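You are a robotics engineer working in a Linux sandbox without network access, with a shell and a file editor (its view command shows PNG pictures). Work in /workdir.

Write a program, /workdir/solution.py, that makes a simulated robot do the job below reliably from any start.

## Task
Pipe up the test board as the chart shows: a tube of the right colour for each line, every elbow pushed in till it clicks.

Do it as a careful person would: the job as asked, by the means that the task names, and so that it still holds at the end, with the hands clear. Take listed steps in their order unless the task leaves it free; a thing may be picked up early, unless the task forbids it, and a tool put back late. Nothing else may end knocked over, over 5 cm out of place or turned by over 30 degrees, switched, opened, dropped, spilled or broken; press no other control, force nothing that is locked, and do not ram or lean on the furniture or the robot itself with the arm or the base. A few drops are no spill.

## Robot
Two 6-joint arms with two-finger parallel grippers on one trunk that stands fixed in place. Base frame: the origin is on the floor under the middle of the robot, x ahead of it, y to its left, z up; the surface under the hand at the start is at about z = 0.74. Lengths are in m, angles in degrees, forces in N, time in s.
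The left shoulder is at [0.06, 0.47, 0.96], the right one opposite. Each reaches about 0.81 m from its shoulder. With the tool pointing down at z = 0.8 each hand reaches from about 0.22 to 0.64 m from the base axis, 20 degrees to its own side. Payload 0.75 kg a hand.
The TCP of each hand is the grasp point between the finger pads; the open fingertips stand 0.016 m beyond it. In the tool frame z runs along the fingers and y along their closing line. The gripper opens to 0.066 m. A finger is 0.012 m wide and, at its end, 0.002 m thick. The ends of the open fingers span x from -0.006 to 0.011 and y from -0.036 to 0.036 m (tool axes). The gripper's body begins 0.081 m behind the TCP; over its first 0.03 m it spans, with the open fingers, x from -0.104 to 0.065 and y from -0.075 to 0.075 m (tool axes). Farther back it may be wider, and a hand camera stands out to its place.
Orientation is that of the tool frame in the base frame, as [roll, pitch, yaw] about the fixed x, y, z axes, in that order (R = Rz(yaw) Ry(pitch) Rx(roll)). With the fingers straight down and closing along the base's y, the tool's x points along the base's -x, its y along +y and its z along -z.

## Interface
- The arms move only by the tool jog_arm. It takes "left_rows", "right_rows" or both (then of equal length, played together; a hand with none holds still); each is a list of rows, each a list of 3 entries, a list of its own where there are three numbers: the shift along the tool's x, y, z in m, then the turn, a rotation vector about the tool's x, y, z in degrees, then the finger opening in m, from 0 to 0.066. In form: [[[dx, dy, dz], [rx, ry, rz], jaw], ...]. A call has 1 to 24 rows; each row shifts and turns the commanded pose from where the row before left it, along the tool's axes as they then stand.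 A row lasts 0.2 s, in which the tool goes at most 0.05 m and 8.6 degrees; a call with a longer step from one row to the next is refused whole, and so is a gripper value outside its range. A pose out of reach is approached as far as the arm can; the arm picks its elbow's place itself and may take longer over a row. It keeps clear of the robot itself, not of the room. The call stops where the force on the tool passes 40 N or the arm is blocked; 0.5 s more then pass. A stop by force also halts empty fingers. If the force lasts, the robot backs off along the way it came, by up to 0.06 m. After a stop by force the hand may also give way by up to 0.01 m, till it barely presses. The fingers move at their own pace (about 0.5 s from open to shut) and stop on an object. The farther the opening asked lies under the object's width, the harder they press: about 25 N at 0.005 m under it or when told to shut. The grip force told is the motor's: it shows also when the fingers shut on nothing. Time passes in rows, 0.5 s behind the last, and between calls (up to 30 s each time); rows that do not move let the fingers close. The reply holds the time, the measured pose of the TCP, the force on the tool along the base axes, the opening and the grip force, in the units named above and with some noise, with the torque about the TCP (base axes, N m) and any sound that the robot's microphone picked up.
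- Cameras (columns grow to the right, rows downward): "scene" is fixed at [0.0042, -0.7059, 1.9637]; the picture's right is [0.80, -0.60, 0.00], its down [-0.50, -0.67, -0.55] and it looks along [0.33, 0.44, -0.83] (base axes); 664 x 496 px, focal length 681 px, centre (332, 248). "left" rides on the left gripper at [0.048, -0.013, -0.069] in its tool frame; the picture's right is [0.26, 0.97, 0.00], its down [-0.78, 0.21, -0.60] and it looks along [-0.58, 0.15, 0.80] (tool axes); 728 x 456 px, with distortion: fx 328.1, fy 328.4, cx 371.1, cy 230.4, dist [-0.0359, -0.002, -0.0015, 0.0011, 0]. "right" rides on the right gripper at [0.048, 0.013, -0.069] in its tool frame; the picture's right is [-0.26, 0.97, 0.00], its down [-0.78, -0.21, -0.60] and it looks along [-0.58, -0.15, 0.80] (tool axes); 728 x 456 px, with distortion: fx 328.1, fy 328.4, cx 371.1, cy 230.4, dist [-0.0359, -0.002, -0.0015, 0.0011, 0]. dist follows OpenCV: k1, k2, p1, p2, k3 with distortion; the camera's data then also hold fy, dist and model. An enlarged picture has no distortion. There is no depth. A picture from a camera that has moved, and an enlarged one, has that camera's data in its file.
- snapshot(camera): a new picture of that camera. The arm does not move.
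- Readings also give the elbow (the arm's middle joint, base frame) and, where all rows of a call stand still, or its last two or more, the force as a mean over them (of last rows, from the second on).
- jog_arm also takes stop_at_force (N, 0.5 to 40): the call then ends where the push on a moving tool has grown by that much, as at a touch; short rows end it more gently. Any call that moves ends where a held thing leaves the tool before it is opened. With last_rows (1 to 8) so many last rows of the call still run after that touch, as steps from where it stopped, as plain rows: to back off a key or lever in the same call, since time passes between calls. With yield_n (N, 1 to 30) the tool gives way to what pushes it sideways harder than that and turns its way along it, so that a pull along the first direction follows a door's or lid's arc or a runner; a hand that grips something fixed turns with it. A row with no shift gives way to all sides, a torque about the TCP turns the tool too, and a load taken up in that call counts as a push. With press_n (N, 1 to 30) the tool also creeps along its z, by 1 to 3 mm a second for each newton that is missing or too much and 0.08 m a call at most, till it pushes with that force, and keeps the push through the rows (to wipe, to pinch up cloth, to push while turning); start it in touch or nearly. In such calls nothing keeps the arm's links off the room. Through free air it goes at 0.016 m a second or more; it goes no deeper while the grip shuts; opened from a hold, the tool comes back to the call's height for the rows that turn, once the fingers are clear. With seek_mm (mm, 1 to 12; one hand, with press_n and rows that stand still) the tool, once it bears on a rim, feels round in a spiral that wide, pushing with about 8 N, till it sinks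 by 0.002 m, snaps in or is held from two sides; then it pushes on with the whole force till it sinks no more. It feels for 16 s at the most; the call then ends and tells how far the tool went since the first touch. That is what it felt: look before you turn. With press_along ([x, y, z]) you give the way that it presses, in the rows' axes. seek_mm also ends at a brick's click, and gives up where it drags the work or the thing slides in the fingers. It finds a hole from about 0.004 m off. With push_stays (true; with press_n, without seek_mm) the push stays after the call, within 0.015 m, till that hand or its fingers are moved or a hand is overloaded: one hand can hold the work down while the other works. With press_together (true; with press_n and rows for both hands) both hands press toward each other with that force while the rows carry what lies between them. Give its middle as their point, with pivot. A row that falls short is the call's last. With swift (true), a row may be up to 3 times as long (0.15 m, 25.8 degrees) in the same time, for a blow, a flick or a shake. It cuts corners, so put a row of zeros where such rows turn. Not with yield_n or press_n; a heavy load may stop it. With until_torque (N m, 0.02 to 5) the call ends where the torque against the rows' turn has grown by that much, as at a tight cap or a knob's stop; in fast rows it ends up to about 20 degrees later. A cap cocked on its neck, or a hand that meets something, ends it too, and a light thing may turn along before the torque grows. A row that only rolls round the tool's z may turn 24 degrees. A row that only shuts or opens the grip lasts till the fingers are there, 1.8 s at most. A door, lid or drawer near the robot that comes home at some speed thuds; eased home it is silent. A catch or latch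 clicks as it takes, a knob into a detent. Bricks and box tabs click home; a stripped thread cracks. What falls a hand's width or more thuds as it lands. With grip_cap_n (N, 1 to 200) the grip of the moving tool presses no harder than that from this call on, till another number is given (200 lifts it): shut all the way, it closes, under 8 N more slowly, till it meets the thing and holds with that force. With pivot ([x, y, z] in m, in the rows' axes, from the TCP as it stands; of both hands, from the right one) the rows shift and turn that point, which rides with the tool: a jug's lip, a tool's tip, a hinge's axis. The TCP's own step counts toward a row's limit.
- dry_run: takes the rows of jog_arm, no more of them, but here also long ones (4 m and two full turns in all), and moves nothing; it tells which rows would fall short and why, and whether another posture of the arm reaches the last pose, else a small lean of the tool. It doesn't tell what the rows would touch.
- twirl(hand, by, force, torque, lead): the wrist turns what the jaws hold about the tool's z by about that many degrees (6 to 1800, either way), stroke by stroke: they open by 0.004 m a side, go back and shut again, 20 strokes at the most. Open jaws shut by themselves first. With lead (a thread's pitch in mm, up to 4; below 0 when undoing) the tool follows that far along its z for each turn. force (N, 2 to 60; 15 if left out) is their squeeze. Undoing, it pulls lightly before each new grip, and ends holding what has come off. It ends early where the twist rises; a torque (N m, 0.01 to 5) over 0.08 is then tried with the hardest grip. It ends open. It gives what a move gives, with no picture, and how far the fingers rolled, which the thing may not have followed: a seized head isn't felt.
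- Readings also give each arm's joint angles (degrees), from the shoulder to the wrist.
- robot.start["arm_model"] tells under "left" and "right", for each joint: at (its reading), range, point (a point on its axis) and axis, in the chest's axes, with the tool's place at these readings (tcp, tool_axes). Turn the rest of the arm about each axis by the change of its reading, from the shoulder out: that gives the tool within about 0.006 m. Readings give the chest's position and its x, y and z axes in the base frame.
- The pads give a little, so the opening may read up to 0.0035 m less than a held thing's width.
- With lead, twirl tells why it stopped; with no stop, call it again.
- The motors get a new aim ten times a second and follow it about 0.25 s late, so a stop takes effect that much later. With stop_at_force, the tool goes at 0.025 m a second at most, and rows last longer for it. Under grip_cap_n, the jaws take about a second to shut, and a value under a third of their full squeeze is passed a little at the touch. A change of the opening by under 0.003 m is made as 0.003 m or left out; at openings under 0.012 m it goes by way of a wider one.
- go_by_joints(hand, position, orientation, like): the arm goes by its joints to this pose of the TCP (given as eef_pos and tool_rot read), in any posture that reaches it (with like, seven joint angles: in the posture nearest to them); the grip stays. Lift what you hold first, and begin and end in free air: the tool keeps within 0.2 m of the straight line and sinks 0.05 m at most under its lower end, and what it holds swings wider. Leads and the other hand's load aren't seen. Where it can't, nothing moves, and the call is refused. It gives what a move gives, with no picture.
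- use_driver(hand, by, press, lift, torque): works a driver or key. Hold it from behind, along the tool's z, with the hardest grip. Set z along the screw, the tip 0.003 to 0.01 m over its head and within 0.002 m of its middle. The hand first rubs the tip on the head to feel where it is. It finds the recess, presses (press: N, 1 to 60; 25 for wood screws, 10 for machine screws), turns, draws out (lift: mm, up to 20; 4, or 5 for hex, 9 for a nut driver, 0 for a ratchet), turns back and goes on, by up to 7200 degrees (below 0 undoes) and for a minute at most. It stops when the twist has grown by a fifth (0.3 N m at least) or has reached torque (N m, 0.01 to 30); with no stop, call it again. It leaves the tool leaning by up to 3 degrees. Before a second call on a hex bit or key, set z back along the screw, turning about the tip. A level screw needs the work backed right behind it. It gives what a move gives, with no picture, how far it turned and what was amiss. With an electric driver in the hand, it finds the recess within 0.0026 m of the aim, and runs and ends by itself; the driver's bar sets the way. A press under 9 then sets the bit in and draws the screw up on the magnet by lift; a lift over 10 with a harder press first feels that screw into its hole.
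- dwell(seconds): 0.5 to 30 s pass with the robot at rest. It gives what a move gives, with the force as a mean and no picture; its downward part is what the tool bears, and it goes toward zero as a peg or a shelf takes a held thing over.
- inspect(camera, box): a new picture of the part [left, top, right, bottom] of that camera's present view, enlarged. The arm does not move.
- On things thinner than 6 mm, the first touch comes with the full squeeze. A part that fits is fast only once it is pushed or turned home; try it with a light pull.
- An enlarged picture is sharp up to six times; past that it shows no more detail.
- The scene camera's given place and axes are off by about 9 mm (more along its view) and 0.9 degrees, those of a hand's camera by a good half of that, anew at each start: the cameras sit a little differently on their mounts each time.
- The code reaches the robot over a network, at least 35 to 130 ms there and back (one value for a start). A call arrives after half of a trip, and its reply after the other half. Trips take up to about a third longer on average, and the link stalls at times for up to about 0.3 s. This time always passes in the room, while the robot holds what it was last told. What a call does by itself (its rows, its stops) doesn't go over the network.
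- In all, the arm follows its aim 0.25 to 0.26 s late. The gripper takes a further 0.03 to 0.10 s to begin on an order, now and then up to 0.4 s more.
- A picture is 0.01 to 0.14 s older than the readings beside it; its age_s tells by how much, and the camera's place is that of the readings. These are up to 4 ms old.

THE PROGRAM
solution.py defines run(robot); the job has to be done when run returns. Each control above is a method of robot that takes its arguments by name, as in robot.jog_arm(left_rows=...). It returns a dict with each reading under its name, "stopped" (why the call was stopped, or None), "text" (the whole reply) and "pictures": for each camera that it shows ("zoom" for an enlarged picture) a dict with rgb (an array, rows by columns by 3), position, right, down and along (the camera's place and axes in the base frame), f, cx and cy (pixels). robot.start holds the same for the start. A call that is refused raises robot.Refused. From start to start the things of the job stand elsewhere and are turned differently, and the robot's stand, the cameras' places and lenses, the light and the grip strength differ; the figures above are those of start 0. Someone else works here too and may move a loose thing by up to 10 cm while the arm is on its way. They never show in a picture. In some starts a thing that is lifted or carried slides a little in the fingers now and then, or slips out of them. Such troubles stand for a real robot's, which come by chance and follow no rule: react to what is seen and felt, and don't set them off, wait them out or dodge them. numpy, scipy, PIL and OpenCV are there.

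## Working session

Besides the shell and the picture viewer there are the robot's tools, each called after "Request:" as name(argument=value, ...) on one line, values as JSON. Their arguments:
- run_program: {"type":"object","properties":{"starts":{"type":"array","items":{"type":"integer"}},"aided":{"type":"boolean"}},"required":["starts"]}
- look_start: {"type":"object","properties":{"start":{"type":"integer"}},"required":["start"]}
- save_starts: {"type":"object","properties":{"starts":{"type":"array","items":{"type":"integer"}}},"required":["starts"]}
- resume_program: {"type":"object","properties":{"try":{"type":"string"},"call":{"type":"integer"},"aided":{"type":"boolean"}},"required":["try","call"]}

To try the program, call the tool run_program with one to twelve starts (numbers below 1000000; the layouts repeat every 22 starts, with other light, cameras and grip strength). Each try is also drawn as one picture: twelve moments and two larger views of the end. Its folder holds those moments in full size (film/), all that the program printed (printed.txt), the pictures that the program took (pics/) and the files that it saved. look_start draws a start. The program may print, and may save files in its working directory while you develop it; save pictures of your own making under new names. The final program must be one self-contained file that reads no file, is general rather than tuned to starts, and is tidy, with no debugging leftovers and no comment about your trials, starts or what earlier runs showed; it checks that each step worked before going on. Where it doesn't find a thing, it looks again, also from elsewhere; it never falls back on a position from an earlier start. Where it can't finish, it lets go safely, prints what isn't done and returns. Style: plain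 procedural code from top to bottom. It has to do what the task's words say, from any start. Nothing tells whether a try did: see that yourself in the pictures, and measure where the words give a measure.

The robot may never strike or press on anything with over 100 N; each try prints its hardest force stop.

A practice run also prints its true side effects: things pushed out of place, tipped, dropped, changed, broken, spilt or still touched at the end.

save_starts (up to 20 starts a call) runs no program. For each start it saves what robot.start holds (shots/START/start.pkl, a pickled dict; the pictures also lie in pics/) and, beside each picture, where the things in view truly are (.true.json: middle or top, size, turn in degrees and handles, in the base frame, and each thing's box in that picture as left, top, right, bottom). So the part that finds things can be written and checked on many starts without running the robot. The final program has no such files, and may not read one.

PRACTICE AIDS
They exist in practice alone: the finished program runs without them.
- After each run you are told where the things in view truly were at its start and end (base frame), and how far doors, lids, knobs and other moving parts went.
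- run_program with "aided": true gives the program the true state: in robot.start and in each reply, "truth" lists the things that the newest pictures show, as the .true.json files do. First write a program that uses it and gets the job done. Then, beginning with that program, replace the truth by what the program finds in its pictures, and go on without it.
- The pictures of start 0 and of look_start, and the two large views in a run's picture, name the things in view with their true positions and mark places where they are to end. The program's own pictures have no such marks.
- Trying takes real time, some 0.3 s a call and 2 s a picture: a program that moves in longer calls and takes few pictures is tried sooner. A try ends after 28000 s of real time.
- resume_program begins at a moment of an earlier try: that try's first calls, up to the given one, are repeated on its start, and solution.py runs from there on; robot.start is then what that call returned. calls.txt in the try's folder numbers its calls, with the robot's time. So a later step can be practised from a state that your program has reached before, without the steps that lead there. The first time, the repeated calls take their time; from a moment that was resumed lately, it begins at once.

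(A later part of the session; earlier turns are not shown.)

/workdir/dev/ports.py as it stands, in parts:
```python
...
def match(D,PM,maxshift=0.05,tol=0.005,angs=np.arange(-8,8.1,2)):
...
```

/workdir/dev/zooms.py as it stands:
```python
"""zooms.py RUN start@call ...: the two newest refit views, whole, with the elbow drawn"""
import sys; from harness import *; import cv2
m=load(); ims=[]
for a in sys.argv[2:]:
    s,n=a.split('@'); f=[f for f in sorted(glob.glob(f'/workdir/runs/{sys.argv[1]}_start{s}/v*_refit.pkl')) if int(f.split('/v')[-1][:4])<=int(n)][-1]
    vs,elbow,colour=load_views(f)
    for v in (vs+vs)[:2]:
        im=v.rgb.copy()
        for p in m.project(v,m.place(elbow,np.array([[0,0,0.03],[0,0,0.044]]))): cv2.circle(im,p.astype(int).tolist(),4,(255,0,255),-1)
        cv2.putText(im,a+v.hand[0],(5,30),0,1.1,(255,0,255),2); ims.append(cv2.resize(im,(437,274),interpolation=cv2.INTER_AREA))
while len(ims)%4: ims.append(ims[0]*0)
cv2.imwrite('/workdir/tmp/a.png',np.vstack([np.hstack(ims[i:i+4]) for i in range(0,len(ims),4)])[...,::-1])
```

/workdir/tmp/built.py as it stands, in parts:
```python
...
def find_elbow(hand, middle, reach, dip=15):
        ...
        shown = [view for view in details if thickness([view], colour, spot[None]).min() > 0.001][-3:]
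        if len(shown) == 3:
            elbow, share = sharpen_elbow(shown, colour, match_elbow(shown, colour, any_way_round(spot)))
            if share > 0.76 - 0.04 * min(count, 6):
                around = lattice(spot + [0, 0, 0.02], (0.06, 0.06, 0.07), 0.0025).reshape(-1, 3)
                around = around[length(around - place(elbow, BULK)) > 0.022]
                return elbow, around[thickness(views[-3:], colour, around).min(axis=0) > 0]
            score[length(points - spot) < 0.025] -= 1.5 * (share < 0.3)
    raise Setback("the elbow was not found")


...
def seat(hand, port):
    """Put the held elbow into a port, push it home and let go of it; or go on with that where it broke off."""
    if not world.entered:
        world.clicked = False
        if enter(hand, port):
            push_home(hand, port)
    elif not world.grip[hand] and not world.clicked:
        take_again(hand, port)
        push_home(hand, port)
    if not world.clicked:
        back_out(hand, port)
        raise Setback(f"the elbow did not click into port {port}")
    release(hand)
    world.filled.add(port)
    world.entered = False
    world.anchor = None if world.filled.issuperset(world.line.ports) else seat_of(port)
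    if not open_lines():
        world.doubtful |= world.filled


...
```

Request:
run_program(starts=[105,106,116,117,118,119,57,58,63,50,59,60], aided=true)

```text
start 105: the program ran to its end; ended at 3069 s after 1764 calls; force stops 1, the hardest at 40 N; side effects: none; picture: runs/045_start105/film.png
truly, at the start (base frame, m): blue air tube middle [0.47, 0.238, 0.775]; blue elbow middle [0.44, 0.233, 0.746], turned -30.0 degrees; blue elbow middle [0.528, 0.251, 0.746], turned -180.0 degrees; blue air tube middle [0.458, -0.289, 0.744]; blue elbow middle [0.458, -0.327, 0.746], turned 174.0 degrees; blue elbow middle [0.565, -0.251, 0.746], turned -172.0 degrees; blue air tube middle [0.459, 0.372, 0.744]; blue elbow middle [0.404, 0.336, 0.747], turned -109.0 degrees; blue elbow middle [0.576, 0.403, 0.747], turned -48.0 degrees; yellow air tube middle [0.505, 0.223, 0.746]; yellow elbow middle [0.434, 0.189, 0.747], turned -73.0 degrees; yellow elbow middle [0.609, 0.185, 0.747], turned -85.0 degrees; yellow air tube middle [0.417, -0.304, 0.756]; yellow elbow middle [0.294, -0.327, 0.747], turned -170.0 degrees; yellow elbow middle [0.53, -0.329, 0.746], turned 80.0 degrees; red air tube middle [0.404, 0.319, 0.757]
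truly, at the end (base frame, m): blue air tube middle [0.507, 0.092, 0.791]; blue elbow middle [0.55, 0.12, 0.778], turned 180.0 degrees; blue elbow middle [0.43, 0.068, 0.778], turned -75.0 degrees; blue air tube middle [0.486, 0.023, 0.796]; blue elbow middle [0.508, -0.032, 0.778], turned -79.0 degrees; blue elbow middle [0.493, 0.12, 0.778], turned -171.0 degrees; blue air tube middle [0.528, 0.092, 0.79]; blue elbow middle [0.573, 0.06, 0.778], turned -167.0 degrees; blue elbow middle [0.439, 0.129, 0.778], turned -62.0 degrees; yellow air tube middle [0.486, -0.031, 0.788]; yellow elbow middle [0.43, -0.006, 0.778], turned -69.0 degrees; yellow elbow middle [0.576, -0.082, 0.778], turned -5.0 degrees; yellow air tube middle [0.505, 0.037, 0.781]; yellow elbow middle [0.507, 0.062, 0.777], turned -131.0 degrees; yellow elbow middle [0.43, 0.029, 0.778], turned -102.0 degrees; red air tube middle [0.501, 0.0, 0.8]
seen 10 1:b1 IN:b1 P:b1 2:b1 G:b1 3:b1 AUX:y1 C:y1 X:y0 OUT:y1
filled 14 mishaps 0 calls 1761 real 3282

start 106: the program ran to its end; ended at 3773 s after 2085 calls; force stops 0; side effects: none; picture: runs/045_start106/film.png
truly, at the start (base frame, m): blue air tube middle [0.365, 0.255, 0.755]; blue elbow middle [0.251, 0.212, 0.747], turned -144.0 degrees; blue elbow middle [0.489, 0.268, 0.746], turned 107.0 degrees; blue air tube middle [0.488, -0.325, 0.762]; blue elbow middle [0.386, -0.332, 0.746], turned 14.0 degrees; blue elbow middle [0.493, -0.31, 0.746], turned -43.0 degrees; blue air tube middle [0.561, 0.332, 0.755]; blue elbow middle [0.513, 0.308, 0.746], turned -156.0 degrees; blue elbow middle [0.664, 0.38, 0.746], turned 135.0 degrees; yellow air tube middle [0.366, 0.139, 0.744]; yellow elbow middle [0.291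, 0.089, 0.746], turned 133.0 degrees; yellow elbow middle [0.487, 0.183, 0.746], turned 78.0 degrees; yellow air tube middle [0.381, -0.407, 0.747]; yellow elbow middle [0.285, -0.395, 0.747], turned -142.0 degrees; yellow elbow middle [0.482, -0.366, 0.746], turned -148.0 degrees; red air tube middle [0.589, 0.35, 0.744]
truly, at the end (base frame, m): blue air tube middle [0.495, -0.001, 0.784]; blue elbow middle [0.448, 0.077, 0.778], turned -77.0 degrees; blue elbow middle [0.458, -0.083, 0.778], turned -85.0 degrees; blue air tube middle [0.462, 0.012, 0.783]; blue elbow middle [0.38, 0.015, 0.778], turned -98.0 degrees; blue elbow middle [0.501, 0.07, 0.778], turned -171.0 degrees; blue air tube middle [0.456, 0.081, 0.802]; blue elbow middle [0.525, 0.022, 0.778], turned -26.0 degrees; blue elbow middle [0.384, 0.082, 0.777], turned -3.0 degrees; yellow air tube middle [0.452, -0.032, 0.78]; yellow elbow middle [0.379, -0.024, 0.778], turned -128.0 degrees; yellow elbow middle [0.456, 0.011, 0.778], turned -144.0 degrees; yellow air tube middle [0.483, -0.07, 0.795]; yellow elbow middle [0.528, -0.132, 0.778], turned -19.0 degrees; yellow elbow middle [0.38, -0.059, 0.778], turned -96.0 degrees; red air tube middle [0.465, -0.062, 0.8]
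seen 9 2:b1 P:b1 IN:b1 1:b1 G:b1 OUT:y1 X:y1 C:y1 AUX:y1
filled 14 mishaps 0 calls 2082 real 4040

start 116: the program ran to its end; ended at 4589 s after 2537 calls; force stops 1, the hardest at 40 N; side effects: tb yellow3 a is still touched; tb yellow3 b is still touched; picture: runs/045_start116/film.png
truly, at the start (base frame, m): blue air tube middle [0.574, 0.23, 0.768]; blue elbow middle [0.461, 0.228, 0.746], turned -8.0 degrees; blue elbow middle [0.604, 0.217, 0.746], turned -25.0 degrees; blue air tube middle [0.502, -0.3, 0.753]; blue elbow middle [0.375, -0.325, 0.746], turned -158.0 degrees; blue elbow middle [0.631, -0.285, 0.76], turned -95.0 degrees; blue air tube middle [0.436, 0.41, 0.743]; blue elbow middle [0.313, 0.386, 0.746], turned 20.0 degrees; blue elbow middle [0.54, 0.388, 0.747], turned -124.0 degrees; yellow air tube middle [0.451, 0.156, 0.743]; yellow elbow middle [0.39, 0.146, 0.749], turned -43.0 degrees; yellow elbow middle [0.48, 0.144, 0.746], turned -102.0 degrees; yellow air tube middle [0.377, -0.371, 0.743]; yellow elbow middle [0.284, -0.411, 0.749], turned 167.0 degrees; yellow elbow middle [0.5, -0.373, 0.751], turned 162.0 degrees; red air tube middle [0.574, 0.356, 0.75]
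truly, at the end (base frame, m): blue air tube middle [0.476, 0.007, 0.787]; blue elbow middle [0.448, 0.079, 0.778], turned -62.0 degrees; blue elbow middle [0.458, -0.082, 0.778], turned -80.0 degrees; blue air tube middle [0.453, 0.025, 0.801]; blue elbow middle [0.38, 0.015, 0.777], turned -101.0 degrees; blue elbow middle [0.499, 0.07, 0.778], turned 175.0 degrees; blue air tube middle [0.436, 0.41, 0.743]; blue elbow middle [0.313, 0.386, 0.746], turned 20.0 degrees; blue elbow middle [0.54, 0.388, 0.747], turned -125.0 degrees; yellow air tube middle [0.42, -0.037, 0.86]; yellow elbow middle [0.39, 0.007, 0.874], turned 38.0 degrees; yellow elbow middle [0.382, -0.055, 0.831], turned -102.0 degrees; yellow air tube middle [0.436, 0.008, 0.783]; yellow elbow middle [0.38, -0.017, 0.778], turned -69.0 degrees; yellow elbow middle [0.458, 0.014, 0.778], turned -106.0 degrees; red air tube middle [0.469, -0.057, 0.803]
ended by SystemError('dev stop')
seen 6 2:b1 P:b1 IN:b0 1:b1 OUT:y1 X:y1
filled 10 mishaps 1 calls 2534 real 5515

start 117: the program ran to its end; ended at 3581 s after 2048 calls; force stops 0; side effects: none; picture: runs/045_start117/film.png
truly, at the start (base frame, m): blue air tube middle [0.465, 0.164, 0.749]; blue elbow middle [0.426, 0.127, 0.746], turned 165.0 degrees; blue elbow middle [0.536, 0.165, 0.747], turned -138.0 degrees; blue air tube middle [0.412, -0.343, 0.756]; blue elbow middle [0.287, -0.331, 0.749], turned 98.0 degrees; blue elbow middle [0.541, -0.338, 0.747], turned 92.0 degrees; blue air tube middle [0.58, 0.341, 0.743]; blue elbow middle [0.456, 0.329, 0.746], turned -106.0 degrees; blue elbow middle [0.678, 0.354, 0.748], turned -21.0 degrees; yellow air tube middle [0.501, 0.1, 0.744]; yellow elbow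 middle [0.41, 0.088, 0.746], turned 112.0 degrees; yellow elbow middle [0.607, 0.068, 0.754], turned 70.0 degrees; yellow air tube middle [0.507, -0.412, 0.753]; yellow elbow middle [0.414, -0.43, 0.747], turned 109.0 degrees; yellow elbow middle [0.616, -0.395, 0.765], turned 90.0 degrees; red air tube middle [0.504, 0.247, 0.76]
truly, at the end (base frame, m): blue elbow middle [0.575, -0.029, 0.778], turned -31.0 degrees; blue air tube middle [0.504, -0.034, 0.785]; blue elbow middle [0.508, -0.132, 0.778], turned -84.0 degrees; blue air tube middle [0.496, -0.017, 0.79]; blue elbow middle [0.429, -0.038, 0.778], turned -132.0 degrees; blue elbow middle [0.554, 0.022, 0.778], turned -138.0 degrees; yellow air tube middle [0.515, -0.144, 0.79]; yellow elbow middle [0.43, -0.109, 0.778], turned -98.0 degrees; yellow elbow middle [0.578, -0.182, 0.778], turned -20.0 degrees; yellow air tube middle [0.499, -0.114, 0.783]; yellow elbow middle [0.428, -0.075, 0.778], turned -136.0 degrees; red air tube middle [0.509, -0.083, 0.791]; red elbow middle [0.508, -0.067, 0.778], turned -92.0 degrees; red elbow middle [0.494, -0.182, 0.778], turned 16.0 degrees; green air tube middle [0.484, -0.132, 0.798]; green elbow middle [0.441, -0.192, 0.778], turned -125.0 degrees
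seen 13 3:b1 G:b1 2:b1 P:b1 IN:b1 1:b1 AUX:y1 C:y1 OUT:y1 X:y0 UP:r1 DOWN:g1 A:r1
filled 14 mishaps 0 calls 2045 real 3853

start 118: the program ran to its end; ended at 4125 s after 2291 calls; force stops 2, the hardest at 40 N; side effects: none; picture: runs/045_start118/film.png
truly, at the start (base frame, m): blue air tube middle [0.564, 0.249, 0.756]; blue elbow middle [0.44, 0.215, 0.747], turned -83.0 degrees; blue elbow middle [0.667, 0.23, 0.746], turned 74.0 degrees; blue air tube middle [0.483, -0.281, 0.762]; blue elbow middle [0.385, -0.312, 0.749], turned -35.0 degrees; blue elbow middle [0.49, -0.299, 0.755], turned 79.0 degrees; blue air tube middle [0.443, 0.386, 0.743]; blue elbow middle [0.315, 0.374, 0.747], turned 120.0 degrees; blue elbow middle [0.53, 0.414, 0.751], turned 69.0 degrees; yellow air tube middle [0.454, 0.142, 0.756]; yellow elbow middle [0.374, 0.168, 0.746], turned -109.0 degrees; yellow elbow middle [0.49, 0.168, 0.746], turned 9.0 degrees; yellow air tube middle [0.416, -0.391, 0.748]; yellow elbow middle [0.328, -0.415, 0.746], turned 141.0 degrees; yellow elbow middle [0.52, -0.394, 0.746], turned 40.0 degrees; red air tube middle [0.474, 0.268, 0.761]
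truly, at the end (base frame, m): blue air tube middle [0.445, 0.021, 0.79]; blue elbow middle [0.38, 0.015, 0.778], turned -98.0 degrees; blue elbow middle [0.499, 0.07, 0.778], turned 178.0 degrees; blue air tube middle [0.461, 0.075, 0.794]; blue elbow middle [0.388, 0.081, 0.778], turned -43.0 degrees; blue elbow middle [0.525, 0.021, 0.778], turned -30.0 degrees; blue air tube middle [0.46, 0.011, 0.789]; blue elbow middle [0.458, -0.082, 0.778], turned -76.0 degrees; yellow air tube middle [0.475, -0.073, 0.807]; yellow elbow middle [0.527, -0.132, 0.778], turned -15.0 degrees; yellow elbow middle [0.38, -0.058, 0.778], turned -92.0 degrees; yellow air tube middle [0.445, -0.033, 0.782]; yellow elbow middle [0.378, -0.025, 0.778], turned -140.0 degrees; red air tube middle [0.464, -0.061, 0.797]; red elbow middle [0.444, -0.132, 0.778], turned 19.0 degrees; green air tube middle [0.423, -0.074, 0.8]
seen 5 IN:b1 1:b1 P:b1 AUX:y1 OUT:y1
filled 14 mishaps 0 calls 2288 real 4393

start 119: the program ran to its end; ended at 4461 s after 2506 calls; force stops 1, the hardest at 40 N; side effects: none; picture: runs/045_start119/film.png
truly, at the start (base frame, m): blue air tube middle [0.373, 0.188, 0.759]; blue elbow middle [0.375, 0.175, 0.746], turned -177.0 degrees; blue elbow middle [0.478, 0.201, 0.746], turned 176.0 degrees; blue air tube middle [0.456, -0.289, 0.763]; blue elbow middle [0.377, -0.332, 0.746], turned 78.0 degrees; blue elbow middle [0.492, -0.308, 0.746], turned 5.0 degrees; blue air tube middle [0.467, 0.324, 0.765]; blue elbow middle [0.38, 0.28, 0.746], turned 54.0 degrees; blue elbow middle [0.49, 0.303, 0.746], turned 10.0 degrees; yellow air tube middle [0.344, 0.168, 0.75]; yellow elbow middle [0.275, 0.117, 0.746], turned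 139.0 degrees; yellow elbow middle [0.451, 0.234, 0.746], turned -145.0 degrees; yellow air tube middle [0.397, -0.373, 0.748]; yellow elbow middle [0.309, -0.384, 0.748], turned -33.0 degrees; yellow elbow middle [0.521, -0.344, 0.746], turned -162.0 degrees; red air tube middle [0.379, 0.273, 0.755]
truly, at the end (base frame, m): blue air tube middle [0.373, 0.188, 0.759]; blue elbow middle [0.375, 0.175, 0.746], turned -177.0 degrees; blue elbow middle [0.478, 0.201, 0.746], turned 176.0 degrees; blue air tube middle [0.456, -0.289, 0.763]; blue elbow middle [0.377, -0.332, 0.746], turned 78.0 degrees; blue elbow middle [0.492, -0.308, 0.746], turned 5.0 degrees; blue air tube middle [0.467, 0.322, 0.765]; blue elbow middle [0.38, 0.28, 0.746], turned 54.0 degrees; blue elbow middle [0.488, 0.303, 0.746], turned 3.0 degrees; yellow air tube middle [0.344, 0.168, 0.75]; yellow elbow middle [0.275, 0.117, 0.746], turned 139.0 degrees; yellow elbow middle [0.451, 0.234, 0.746], turned -145.0 degrees; yellow air tube middle [0.434, -0.028, 0.792]; yellow elbow middle [0.455, 0.011, 0.778], turned -155.0 degrees; yellow elbow middle [0.378, -0.024, 0.778], turned -136.0 degrees; red air tube middle [0.419, -0.039, 0.778]
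ended by SystemError('dev stop')
seen 2 X:y1 OUT:y1
filled 5 mishaps 1 calls 2503 real 4297

start 57: the program ran to its end; ended at 2738 s after 1544 calls; force stops 0; side effects: none; picture: runs/045_start57/film.png
truly, at the start (base frame, m): blue air tube middle [0.471, 0.208, 0.759]; blue elbow middle [0.388, 0.146, 0.746], turned 36.0 degrees; blue elbow middle [0.467, 0.247, 0.746], turned -48.0 degrees; blue air tube middle [0.477, -0.296, 0.746]; blue elbow middle [0.411, -0.286, 0.747], turned -92.0 degrees; blue elbow middle [0.51, -0.333, 0.751], turned 150.0 degrees; blue air tube middle [0.403, 0.307, 0.746]; blue elbow middle [0.277, 0.272, 0.747], turned -174.0 degrees; blue elbow middle [0.52, 0.309, 0.746], turned 88.0 degrees; yellow air tube middle [0.452, 0.162, 0.743]; yellow elbow middle [0.454, 0.146, 0.749], turned 22.0 degrees; yellow elbow middle [0.503, 0.197, 0.746], turned -55.0 degrees; yellow air tube middle [0.352, -0.394, 0.754]; yellow elbow middle [0.251, -0.354, 0.747], turned 117.0 degrees; yellow elbow middle [0.469, -0.43, 0.746], turned 79.0 degrees; red air tube middle [0.438, 0.218, 0.767]
truly, at the end (base frame, m): blue air tube middle [0.465, 0.029, 0.793]; blue elbow middle [0.389, 0.03, 0.778], turned -56.0 degrees; blue elbow middle [0.525, -0.029, 0.778], turned -30.0 degrees; blue air tube middle [0.436, -0.009, 0.789]; blue elbow middle [0.372, -0.028, 0.778], turned 24.0 degrees; blue elbow middle [0.504, 0.021, 0.778], turned -145.0 degrees; blue air tube middle [0.476, -0.053, 0.783]; blue elbow middle [0.448, 0.027, 0.777], turned -79.0 degrees; blue elbow middle [0.458, -0.134, 0.778], turned -95.0 degrees; yellow air tube middle [0.463, -0.139, 0.79]; yellow elbow middle [0.38, -0.109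, 0.777], turned -97.0 degrees; yellow elbow middle [0.527, -0.182, 0.778], turned -15.0 degrees; yellow air tube middle [0.442, -0.053, 0.787]; yellow elbow middle [0.449, -0.029, 0.778], turned 28.0 degrees; yellow elbow middle [0.379, -0.074, 0.778], turned -127.0 degrees; red air tube middle [0.444, -0.096, 0.796]
seen 10 3:b1 G:b1 IN:b1 1:b1 2:b0 P:b1 AUX:y0 C:y1 X:y1 OUT:y1
filled 14 mishaps 0 calls 1541 real 2990

start 58: the program ran to its end; ended at 2764 s after 1575 calls; force stops 2, the hardest at 40 N; side effects: none; picture: runs/045_start58/film.png
truly, at the start (base frame, m): blue air tube middle [0.419, 0.267, 0.756]; blue elbow middle [0.309, 0.256, 0.749], turned -123.0 degrees; blue elbow middle [0.548, 0.272, 0.748], turned -55.0 degrees; blue air tube middle [0.475, -0.231, 0.756]; blue elbow middle [0.36, -0.25, 0.765], turned -90.0 degrees; blue elbow middle [0.529, -0.229, 0.747], turned 6.0 degrees; blue air tube middle [0.48, 0.477, 0.755]; blue elbow middle [0.374, 0.418, 0.746], turned -84.0 degrees; blue elbow middle [0.578, 0.468, 0.748], turned -67.0 degrees; yellow air tube middle [0.422, 0.197, 0.748]; yellow elbow middle [0.305, 0.16, 0.755], turned 119.0 degrees; yellow elbow middle [0.549, 0.223, 0.746], turned 18.0 degrees; yellow air tube middle [0.379, -0.394, 0.745]; yellow elbow middle [0.475, -0.338, 0.747], turned 78.0 degrees; yellow elbow middle [0.371, -0.501, 0.746], turned 27.0 degrees; red air tube middle [0.543, 0.291, 0.747]
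truly, at the end (base frame, m): blue air tube middle [0.482, 0.075, 0.787]; blue elbow middle [0.55, 0.12, 0.778], turned -180.0 degrees; blue air tube middle [0.494, 0.007, 0.784]; blue elbow middle [0.491, 0.12, 0.778], turned 172.0 degrees; blue elbow middle [0.508, -0.035, 0.778], turned -108.0 degrees; blue air tube middle [0.519, 0.075, 0.796]; blue elbow middle [0.44, 0.129, 0.778], turned -68.0 degrees; blue elbow middle [0.574, 0.06, 0.778], turned -163.0 degrees; yellow air tube middle [0.518, -0.043, 0.787]; yellow elbow middle [0.578, -0.082, 0.778], turned -20.0 degrees; yellow air tube middle [0.51, 0.01, 0.789]; yellow elbow middle [0.506, 0.061, 0.777], turned -144.0 degrees; red air tube middle [0.518, -0.014, 0.79]; red elbow middle [0.506, 0.037, 0.778], turned -48.0 degrees; red elbow middle [0.502, -0.087, 0.778], turned -79.0 degrees; green air tube middle [0.516, -0.08, 0.795]
seen 11 IN:b1 1:b1 2:b1 3:b1 G:b1 C:y1 OUT:y1 X:y0 A:r1 P:b1 UP:r1
filled 14 mishaps 0 calls 1572 real 3000

start 63: the program ran to its end; ended at 3311 s after 1869 calls; force stops 0; side effects: none; picture: runs/045_start63/film.png
truly, at the start (base frame, m): blue air tube middle [0.488, 0.27, 0.766]; blue elbow middle [0.36, 0.27, 0.765], turned -90.0 degrees; blue elbow middle [0.616, 0.27, 0.765], turned 90.0 degrees; blue air tube middle [0.405, -0.23, 0.755]; blue elbow middle [0.302, -0.256, 0.747], turned -117.0 degrees; blue elbow middle [0.528, -0.259, 0.746], turned 111.0 degrees; blue air tube middle [0.597, 0.363, 0.745]; blue elbow middle [0.517, 0.356, 0.747], turned 83.0 degrees; blue elbow middle [0.689, 0.388, 0.746], turned -90.0 degrees; yellow air tube middle [0.502, 0.211, 0.764]; yellow elbow middle [0.481, 0.213, 0.746], turned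 -166.0 degrees; yellow elbow middle [0.572, 0.184, 0.747], turned 115.0 degrees; yellow air tube middle [0.425, -0.29, 0.758]; yellow elbow middle [0.332, -0.345, 0.747], turned -118.0 degrees; yellow elbow middle [0.528, -0.305, 0.746], turned 113.0 degrees; red air tube middle [0.608, 0.301, 0.758]
truly, at the end (base frame, m): blue air tube middle [0.488, 0.017, 0.79]; blue elbow middle [0.487, 0.122, 0.778], turned 130.0 degrees; blue elbow middle [0.508, -0.034, 0.777], turned -101.0 degrees; blue air tube middle [0.537, 0.088, 0.787]; blue elbow middle [0.439, 0.129, 0.778], turned -66.0 degrees; blue elbow middle [0.574, 0.06, 0.778], turned -163.0 degrees; blue air tube middle [0.512, 0.083, 0.778]; blue elbow middle [0.55, 0.12, 0.778], turned -179.0 degrees; yellow air tube middle [0.537, -0.017, 0.79]; yellow elbow middle [0.578, -0.082, 0.778], turned -21.0 degrees; yellow air tube middle [0.491, 0.054, 0.785]; yellow elbow middle [0.507, 0.061, 0.777], turned -137.0 degrees; red air tube middle [0.525, 0.006, 0.791]; red elbow middle [0.507, 0.037, 0.778], turned -56.0 degrees; red elbow middle [0.502, -0.086, 0.778], turned -74.0 degrees; green air tube middle [0.491, -0.071, 0.787]
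seen 11 P:b0 1:b1 C:y1 AUX:y1 DOWN:g1 2:b1 3:b1 G:b1 X:y0 A:r1 UP:r1
filled 14 mishaps 0 calls 1866 real 3623

start 50: the program ran to its end; ended at 2647 s after 1502 calls; force stops 0; side effects: none; picture: runs/045_start50/film.png
truly, at the start (base frame, m): blue air tube middle [0.574, 0.23, 0.768]; blue elbow middle [0.461, 0.228, 0.746], turned -8.0 degrees; blue elbow middle [0.604, 0.217, 0.746], turned -25.0 degrees; blue air tube middle [0.502, -0.3, 0.753]; blue elbow middle [0.375, -0.324, 0.746], turned -158.0 degrees; blue elbow middle [0.631, -0.285, 0.76], turned -95.0 degrees; blue air tube middle [0.436, 0.41, 0.743]; blue elbow middle [0.313, 0.386, 0.746], turned 21.0 degrees; blue elbow middle [0.54, 0.388, 0.747], turned -124.0 degrees; yellow air tube middle [0.451, 0.157, 0.743]; yellow elbow middle [0.39, 0.146, 0.749], turned -43.0 degrees; yellow elbow middle [0.48, 0.144, 0.746], turned -102.0 degrees; yellow air tube middle [0.377, -0.371, 0.743]; yellow elbow middle [0.284, -0.411, 0.749], turned 167.0 degrees; yellow elbow middle [0.5, -0.373, 0.751], turned 162.0 degrees; red air tube middle [0.574, 0.356, 0.75]
truly, at the end (base frame, m): blue air tube middle [0.484, 0.0, 0.788]; blue elbow middle [0.448, 0.078, 0.778], turned -73.0 degrees; blue elbow middle [0.458, -0.082, 0.778], turned -83.0 degrees; blue air tube middle [0.424, 0.023, 0.8]; blue elbow middle [0.38, 0.015, 0.778], turned -98.0 degrees; blue elbow middle [0.5, 0.07, 0.778], turned 178.0 degrees; blue air tube middle [0.457, 0.061, 0.798]; blue elbow middle [0.525, 0.022, 0.778], turned -30.0 degrees; blue elbow middle [0.389, 0.08, 0.778], turned -55.0 degrees; yellow air tube middle [0.465, -0.097, 0.795]; yellow elbow middle [0.527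, -0.132, 0.778], turned -9.0 degrees; yellow elbow middle [0.38, -0.057, 0.778], turned -83.0 degrees; yellow air tube middle [0.439, -0.05, 0.786]; yellow elbow middle [0.455, 0.01, 0.778], turned -155.0 degrees; yellow elbow middle [0.38, -0.023, 0.777], turned -114.0 degrees; red air tube middle [0.449, -0.039, 0.808]
seen 10 2:b1 P:b1 IN:b1 1:b1 G:b1 3:b1 C:y1 AUX:y1 X:y1 OUT:y0
filled 14 mishaps 0 calls 1499 real 2987

start 59: the program ran to its end; ended at 2632 s after 1483 calls; force stops 0; side effects: none; picture: runs/045_start59/film.png
truly, at the start (base frame, m): blue air tube middle [0.603, 0.256, 0.744]; blue elbow middle [0.592, 0.383, 0.747], turned -172.0 degrees; blue elbow middle [0.625, 0.202, 0.746], turned -151.0 degrees; blue air tube middle [0.441, -0.285, 0.765]; blue elbow middle [0.406, -0.289, 0.747], turned 170.0 degrees; blue elbow middle [0.486, -0.301, 0.753], turned -121.0 degrees; blue air tube middle [0.602, 0.361, 0.752]; blue elbow middle [0.488, 0.305, 0.746], turned 28.0 degrees; blue elbow middle [0.687, 0.369, 0.746], turned 48.0 degrees; yellow air tube middle [0.357, 0.21, 0.754]; yellow elbow middle [0.252, 0.169, 0.747], turned -119.0 degrees; yellow elbow middle [0.486, 0.215, 0.746], turned 133.0 degrees; yellow air tube middle [0.473, -0.325, 0.75]; yellow elbow middle [0.444, -0.397, 0.747], turned -95.0 degrees; yellow elbow middle [0.566, -0.345, 0.765], turned 90.0 degrees; red air tube middle [0.582, 0.327, 0.747]
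truly, at the end (base frame, m): blue air tube middle [0.448, 0.05, 0.795]; blue elbow middle [0.525, 0.021, 0.778], turned -30.0 degrees; blue elbow middle [0.381, 0.071, 0.778], turned 152.0 degrees; blue air tube middle [0.446, 0.005, 0.807]; blue elbow middle [0.38, 0.015, 0.778], turned -102.0 degrees; blue elbow middle [0.499, 0.07, 0.778], turned 174.0 degrees; blue air tube middle [0.481, 0.0, 0.792]; blue elbow middle [0.447, 0.079, 0.778], turned -57.0 degrees; blue elbow middle [0.458, -0.083, 0.778], turned -86.0 degrees; yellow air tube middle [0.439, -0.038, 0.783]; yellow elbow middle [0.456, 0.011, 0.778], turned -145.0 degrees; yellow elbow middle [0.379, -0.023, 0.778], turned -119.0 degrees; yellow air tube middle [0.473, -0.07, 0.807]; yellow elbow middle [0.38, -0.058, 0.778], turned -91.0 degrees; yellow elbow middle [0.528, -0.132, 0.778], turned -16.0 degrees; red air tube middle [0.452, -0.041, 0.793]
seen 10 G:b1 3:b1 IN:b1 1:b1 2:b1 P:b1 X:y1 OUT:y1 AUX:y1 C:y1
filled 14 mishaps 0 calls 1480 real 2746

start 60: the program ran to its end; ended at 2576 s after 1472 calls; force stops 0; side effects: none; picture: runs/045_start60/film.png
truly, at the start (base frame, m): blue air tube middle [0.365, 0.242, 0.76]; blue elbow middle [0.258, 0.211, 0.746], turned -3.0 degrees; blue elbow middle [0.488, 0.254, 0.746], turned 172.0 degrees; blue air tube middle [0.381, -0.296, 0.752]; blue elbow middle [0.261, -0.314, 0.747], turned 141.0 degrees; blue elbow middle [0.484, -0.305, 0.746], turned 54.0 degrees; blue air tube middle [0.382, 0.275, 0.764]; blue elbow middle [0.373, 0.27, 0.746], turned 148.0 degrees; blue elbow middle [0.482, 0.289, 0.746], turned -151.0 degrees; yellow air tube middle [0.368, 0.173, 0.75]; yellow elbow middle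 [0.279, 0.123, 0.747], turned -93.0 degrees; yellow elbow middle [0.48, 0.168, 0.746], turned 92.0 degrees; yellow air tube middle [0.354, -0.342, 0.753]; yellow elbow middle [0.278, -0.397, 0.747], turned -87.0 degrees; yellow elbow middle [0.477, -0.357, 0.746], turned 132.0 degrees; red air tube middle [0.57, 0.27, 0.757]
truly, at the end (base frame, m): blue air tube middle [0.447, 0.03, 0.777]; blue elbow middle [0.38, 0.015, 0.778], turned -100.0 degrees; blue elbow middle [0.5, 0.07, 0.778], turned -180.0 degrees; blue air tube middle [0.457, 0.006, 0.787]; blue elbow middle [0.447, 0.079, 0.778], turned -62.0 degrees; blue elbow middle [0.458, -0.082, 0.778], turned -84.0 degrees; blue air tube middle [0.467, 0.061, 0.795]; blue elbow middle [0.525, 0.021, 0.778], turned -32.0 degrees; blue elbow middle [0.387, 0.082, 0.778], turned -29.0 degrees; yellow air tube middle [0.484, -0.098, 0.789]; yellow elbow middle [0.528, -0.132, 0.778], turned -22.0 degrees; yellow elbow middle [0.38, -0.06, 0.778], turned -105.0 degrees; yellow air tube middle [0.46, -0.039, 0.777]; yellow elbow middle [0.457, 0.013, 0.778], turned -117.0 degrees; yellow elbow middle [0.38, -0.022, 0.778], turned -106.0 degrees; red air tube middle [0.46, -0.039, 0.786]
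seen 10 IN:b1 1:b1 2:b1 P:b1 G:b1 3:b1 C:y1 AUX:y1 X:y1 OUT:y1
filled 14 mishaps 0 calls 1469 real 2803
```

```bash
cd /workdir; for s in 57 58 63 50 59 60 105 106 117 118 116 119; do echo "== $s"; grep -hE "FAULT|SETBACK|'pop'" runs/045_start$s/log.txt | sed -E 's/ [0-9]+s\]/]/; s/SETBACK //; s/the //g; s/ +reply: .*pop.*/ POP/; s/stopped in row [0-9]+ \((.)[a-z]+ hand\): (force|held|arm).*/\1-\2/; s/tube slipped out of (.).*/slip-\1/; s/elbow did not click into port/NOCLICK/; s/elbow was not found/LOST/; s/no way to take elbow was found/NOWAY/; s/\[//; s/\]//' | cut -c1-40 | tr '\n' ';' | cut -c1-1000; echo; done
```

```text
== 57
958 NOCLICK A;1004 NOCLICK A;1352 fingers missed elbow;

== 58
292 l-held;672 NOCLICK P;934 l-force;1476 l-force;

== 63
313 LOST;344 LOST;431 NOCLICK X;470 NOCLICK X;508 NOCLICK X;1618 elbow does not hang as needed;

== 50
826 NOCLICK A;1141 l-held;1143 slip-l;

== 59
802 fingers missed elbow;838 elbow is not where it was;1125 fingers missed elbow;

== 60
1273 l-held;1275 slip-l;1341 elbow is not in fingers as it shoul;

== 105
213 l-force;254 FAULT dropa;259 slip-l;290 POP;686 FAULT dropa;691 slip-l;710 elbow is not where it was;746 POP;913 FAULT drop;918 slip-r;1355 FAULT downa;1385 POP;

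== 106
243 NOCLICK OUT;279 NOCLICK OUT;370 elbow is not in fingers as it should;385 FAULT dropa;390 slip-l;416 POP;592 elbow is not where it was;628 elbow is not where it was;681 FAULT drop;686 slip-r;1015 NOCLICK 1;1155 FAULT downa;1186 POP;1418 FAULT halfa;1423 slip-r;1676 FAULT dropa;1681 slip-r;1709 POP;

== 117
242 FAULT drop;247 slip-l;761 FAULT downa;795 POP;837 fingers missed elbow;872 right hand out of reach, approached ;875 right hand out of reach, approached ;878 right hand out of reach, approached ;1302 FAULT dropa;1307 slip-l;1336 POP;1552 NOCLICK 3;1812 FAULT dropa;1817 slip-r;1844 POP;

== 118
252 FAULT downa;288 POP;333 elbow is not where it was;519 elbow is not where it was;659 FAULT halfa;664 slip-r;693 LOST;721 POP;724 r-force;1034 FAULT dropa;1039 slip-r;1067 POP;1069 r-force;1071 slip-r;1606 NOCLICK A;1647 FAULT dropa;1652 slip-r;1679 POP;1826 FAULT drop;1831 slip-l;1890 NOWAY;

== 116
393 FAULT dropa;398 slip-r;424 POP;426 r-force;648 FAULT drop;653 slip-l;862 NOCLICK X;1029 NOCLICK A;1197 FAULT downa;1229 POP;1440 NOCLICK AUX;1473 NOCLICK AUX;1553 NOCLICK AUX;1596 NOCLICK AUX;1677 NOCLICK AUX;1717 NOCLICK AUX;1801 NOCLICK AUX;1843 NOCLICK AUX;1944 NOCLICK AUX;1984 NOCLICK AUX;2047 fingers missed elbow;2097 fingers missed elbow;2188 NOCLICK AUX;2301 elbow does not hang as needed;2381 elbow does not hang as needed;2534 NOCLICK AUX;

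== 119
224 FAULT dropa;229 slip-l;256 POP;654 NOCLICK A;684 NOCLICK A;782 NOCLICK A;823 NOCLICK A;870 r-force;873 POP;874 NOCLICK A;955 FAULT dropa;960 slip-r;1029 POP;1157 LOST;1198 LOST;1235 LOST;1277 LOST;1317 LOST;1354 LOST;1392 LOST;1429 LOST;1467 LOST;1508 LOST;1546 LOST;1585 LOST;1624 LOST;1665 LOST;1703 LOST;1746 LOST;1790 LOST;1828 LOST;1874 slip-r;1917 LOST;1956 LOST;1998 LOST;2037 LOST;2075 LOST;2115 LOST;2157 LOST;2195 LOST;2232 LOST;2267 LOST;2305 LOST;2346 LOST;2388 LOST;2427 LOST;2466 LOST;2503 LOST;
```

```bash
cd /workdir; cat > dev/presses.py <<'E'
import re,sys
for a in sys.argv[2:]:
    s,n=a.split('@'); n=int(n); out=[]
    for l in open(f'/workdir/runs/{sys.argv[1]}_start{s}/log.txt'):
        k=re.match(r'\[(\d+) ',l)
        if not k or int(k[1])>n: continue
        if '== step' in l and int(k[1])<n: out=[]
        mm=re.search(r'press \[(.*?)\] \[(.*?)\] tip \[(.*?)\]',l)
        if mm: t=[float(x) for x in mm[3].split()]; out.append(f'{-float(mm[2].split()[2]):g}:{t[2]:.1f}'+(f'({t[0]:.0f},{t[1]:.0f})' if max(map(abs,t[:2]))>1.5 else ''))
        mm=re.search(r'refit ([\d.]+) shift \[(.*?)\] turn \[(.*?)\]',l)
        if mm: out.append(f'[{k[1]} fit {float(mm[1]):.2f} {max(abs(float(x)) for x in mm[3].split()):.0f}d]')
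        mm=re.search(r'stroke .* (\d+)$',l)
        if mm: out.append('s'+mm[1])
    print(a,' '.join(out))
E
python3 dev/presses.py 045 106@243 106@279 63@431 63@470 63@508 116@1440 116@1473 116@1596 116@1984 119@654 119@684 119@823 57@958 57@1004; dev/py dev/zooms.py 045 106@236 106@274 63@425 63@502 116@1434 116@1590 119@648 119@818
```

```text
106@243 [218 fit 0.60 1d] [221 fit 0.63 1d] 3:-2.1 4.5:-3.9 8:-7.4 12:-9.2 14:-10.4 17:-10.7 [236 fit 0.59 1d] 13:-10.7(-0,2) 17:-11.3(0,2)
106@279 [246 fit 0.55 8d] s8 s8 s8 s8 s6 s8 s8 s8 [257 fit 0.66 1d] 3:-2.7 8:-7.0 12:-9.0 14:-9.9 17:-10.1 [271 fit 0.54 2d] 13:-10.7(2,0) 17:-10.9(2,0)
63@431 [409 fit 0.67 1d] [412 fit 0.66 0d] 3:-2.2 8:-6.7 12:-8.6 14:-9.5 17:-11.1 [424 fit 0.73 2d] 13:-10.1 17:-10.5
63@470 [434 fit 0.63 5d] s8 s8 s8 s8 s8 s8 s8 s8 [444 fit 0.70 6d] 3:-1.0 4.5:-2.9 8:-7.1 12:-8.5 14:-10.0 17:-10.2 [462 fit 0.70 5d] 13:-9.6(0,-2) 17:-10.0
63@508 [473 fit 0.70 6d] s10 s10 s10 s10 s10 s10 s10 s8 [486 fit 0.66 7d] 3:-1.4 4.5:-3.3 8:-7.0 12:-8.7 14:-9.9 17:-10.3 [500 fit 0.65 4d] 13:-10.3 17:-10.4
116@1440 [1418 fit 0.86 8d] [1421 fit 0.85 7d] 3:-1.7 4.5:-4.1 8:-7.6 12:-9.7 14:-11.3 17:-11.4 [1433 fit 0.78 6d] 13:-11.0 17:-11.3
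116@1473 [1443 fit 0.86 7d] s4 s8 s8 s8 s8 s8 s6 s4 [1452 fit 0.78 8d] 3:-0.9(1,-2) 4.5:-3.8 8:-7.6 12:-9.6 14:-11.0 17:-11.1 [1466 fit 0.81 7d] 13:-10.8 17:-11.4
116@1596 [1557 fit 0.84 2d] s12 s12 s4 s4 s12 s11 s12 s12 [1568 fit 0.82 1d] 3:-2.1 4.5:-3.4 8:-6.9 12:-9.3 14:-11.2 17:-11.5 [1583 fit 0.49 3d] 13:-10.8(-2,-1) 17:-10.9(-2,-1) [1588 fit 0.55 2d] 20:-11.4(-2,0) 24:-12.5
116@1984 [1947 fit 0.87 1d] s12 s4 s4 s12 s12 s12 s12 s12 [1958 fit 0.66 1d] 3:-1.8 4.5:-4.8 8:-7.6 12:-8.5 14:-8.8 17:-9.1 [1972 fit 0.51 4d] 13:-8.7 17:-9.1 [1977 fit 0.53 4d] 20:-9.2 24:-10.0
119@654 [631 fit 0.80 2d] [634 fit 0.90 2d] 3:-0.9 4.5:-3.9 8:-7.6 12:-10.6 14:-11.6 17:-12.3 [647 fit 0.64 10d] 13:-11.3(2,-1) 17:-11.4(2,-1)
119@684 [657 fit 0.88 7d] s8 s3 s8 s8 s8 s3 s8 s7 [666 fit 0.83 8d] 3:-2.7 8:-5.4 12:-9.3 14:-10.4 17:-10.9 [678 fit 0.76 8d] 13:-10.3 17:-10.9
119@823 [785 fit 0.83 4d] s4 s3 s3 s12 s12 s3 s2 s2 [796 fit 0.82 6d] 3:-1.8 4.5:-3.7 8:-5.9 12:-7.6 14:-8.0 17:-8.6 [812 fit 0.70 1d] 13:-7.7(2,-1) 17:-8.4(2,-1) [817 fit 0.64 3d] 20:-7.3(2,-0) 24:-7.4(2,-0)
57@958 [937 fit 0.86 1d] [940 fit 0.76 4d] 3:-0.7 4.5:-3.5 8:-6.3 12:-8.5 14:-9.9 17:-10.1 [953 fit 0.74 7d]
57@1004 [961 fit 0.67 6d] s3 s4 s8 s8 s3 s4 s8 s8 [971 fit 0.65 0d] 3:2.3(-0,2) 4.5:-0.3(-2,3) 4.5:-0.4(-2,3) 4.5:-0.3(-0,3) 4.5:-1.9 [984 fit 0.59 6d] 3:-2.7 8:-6.7 12:-9.1 14:-10.3 17:-10.3 [997 fit 0.56 3d] 13:-10.6 17:-10.9(2,0)
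```

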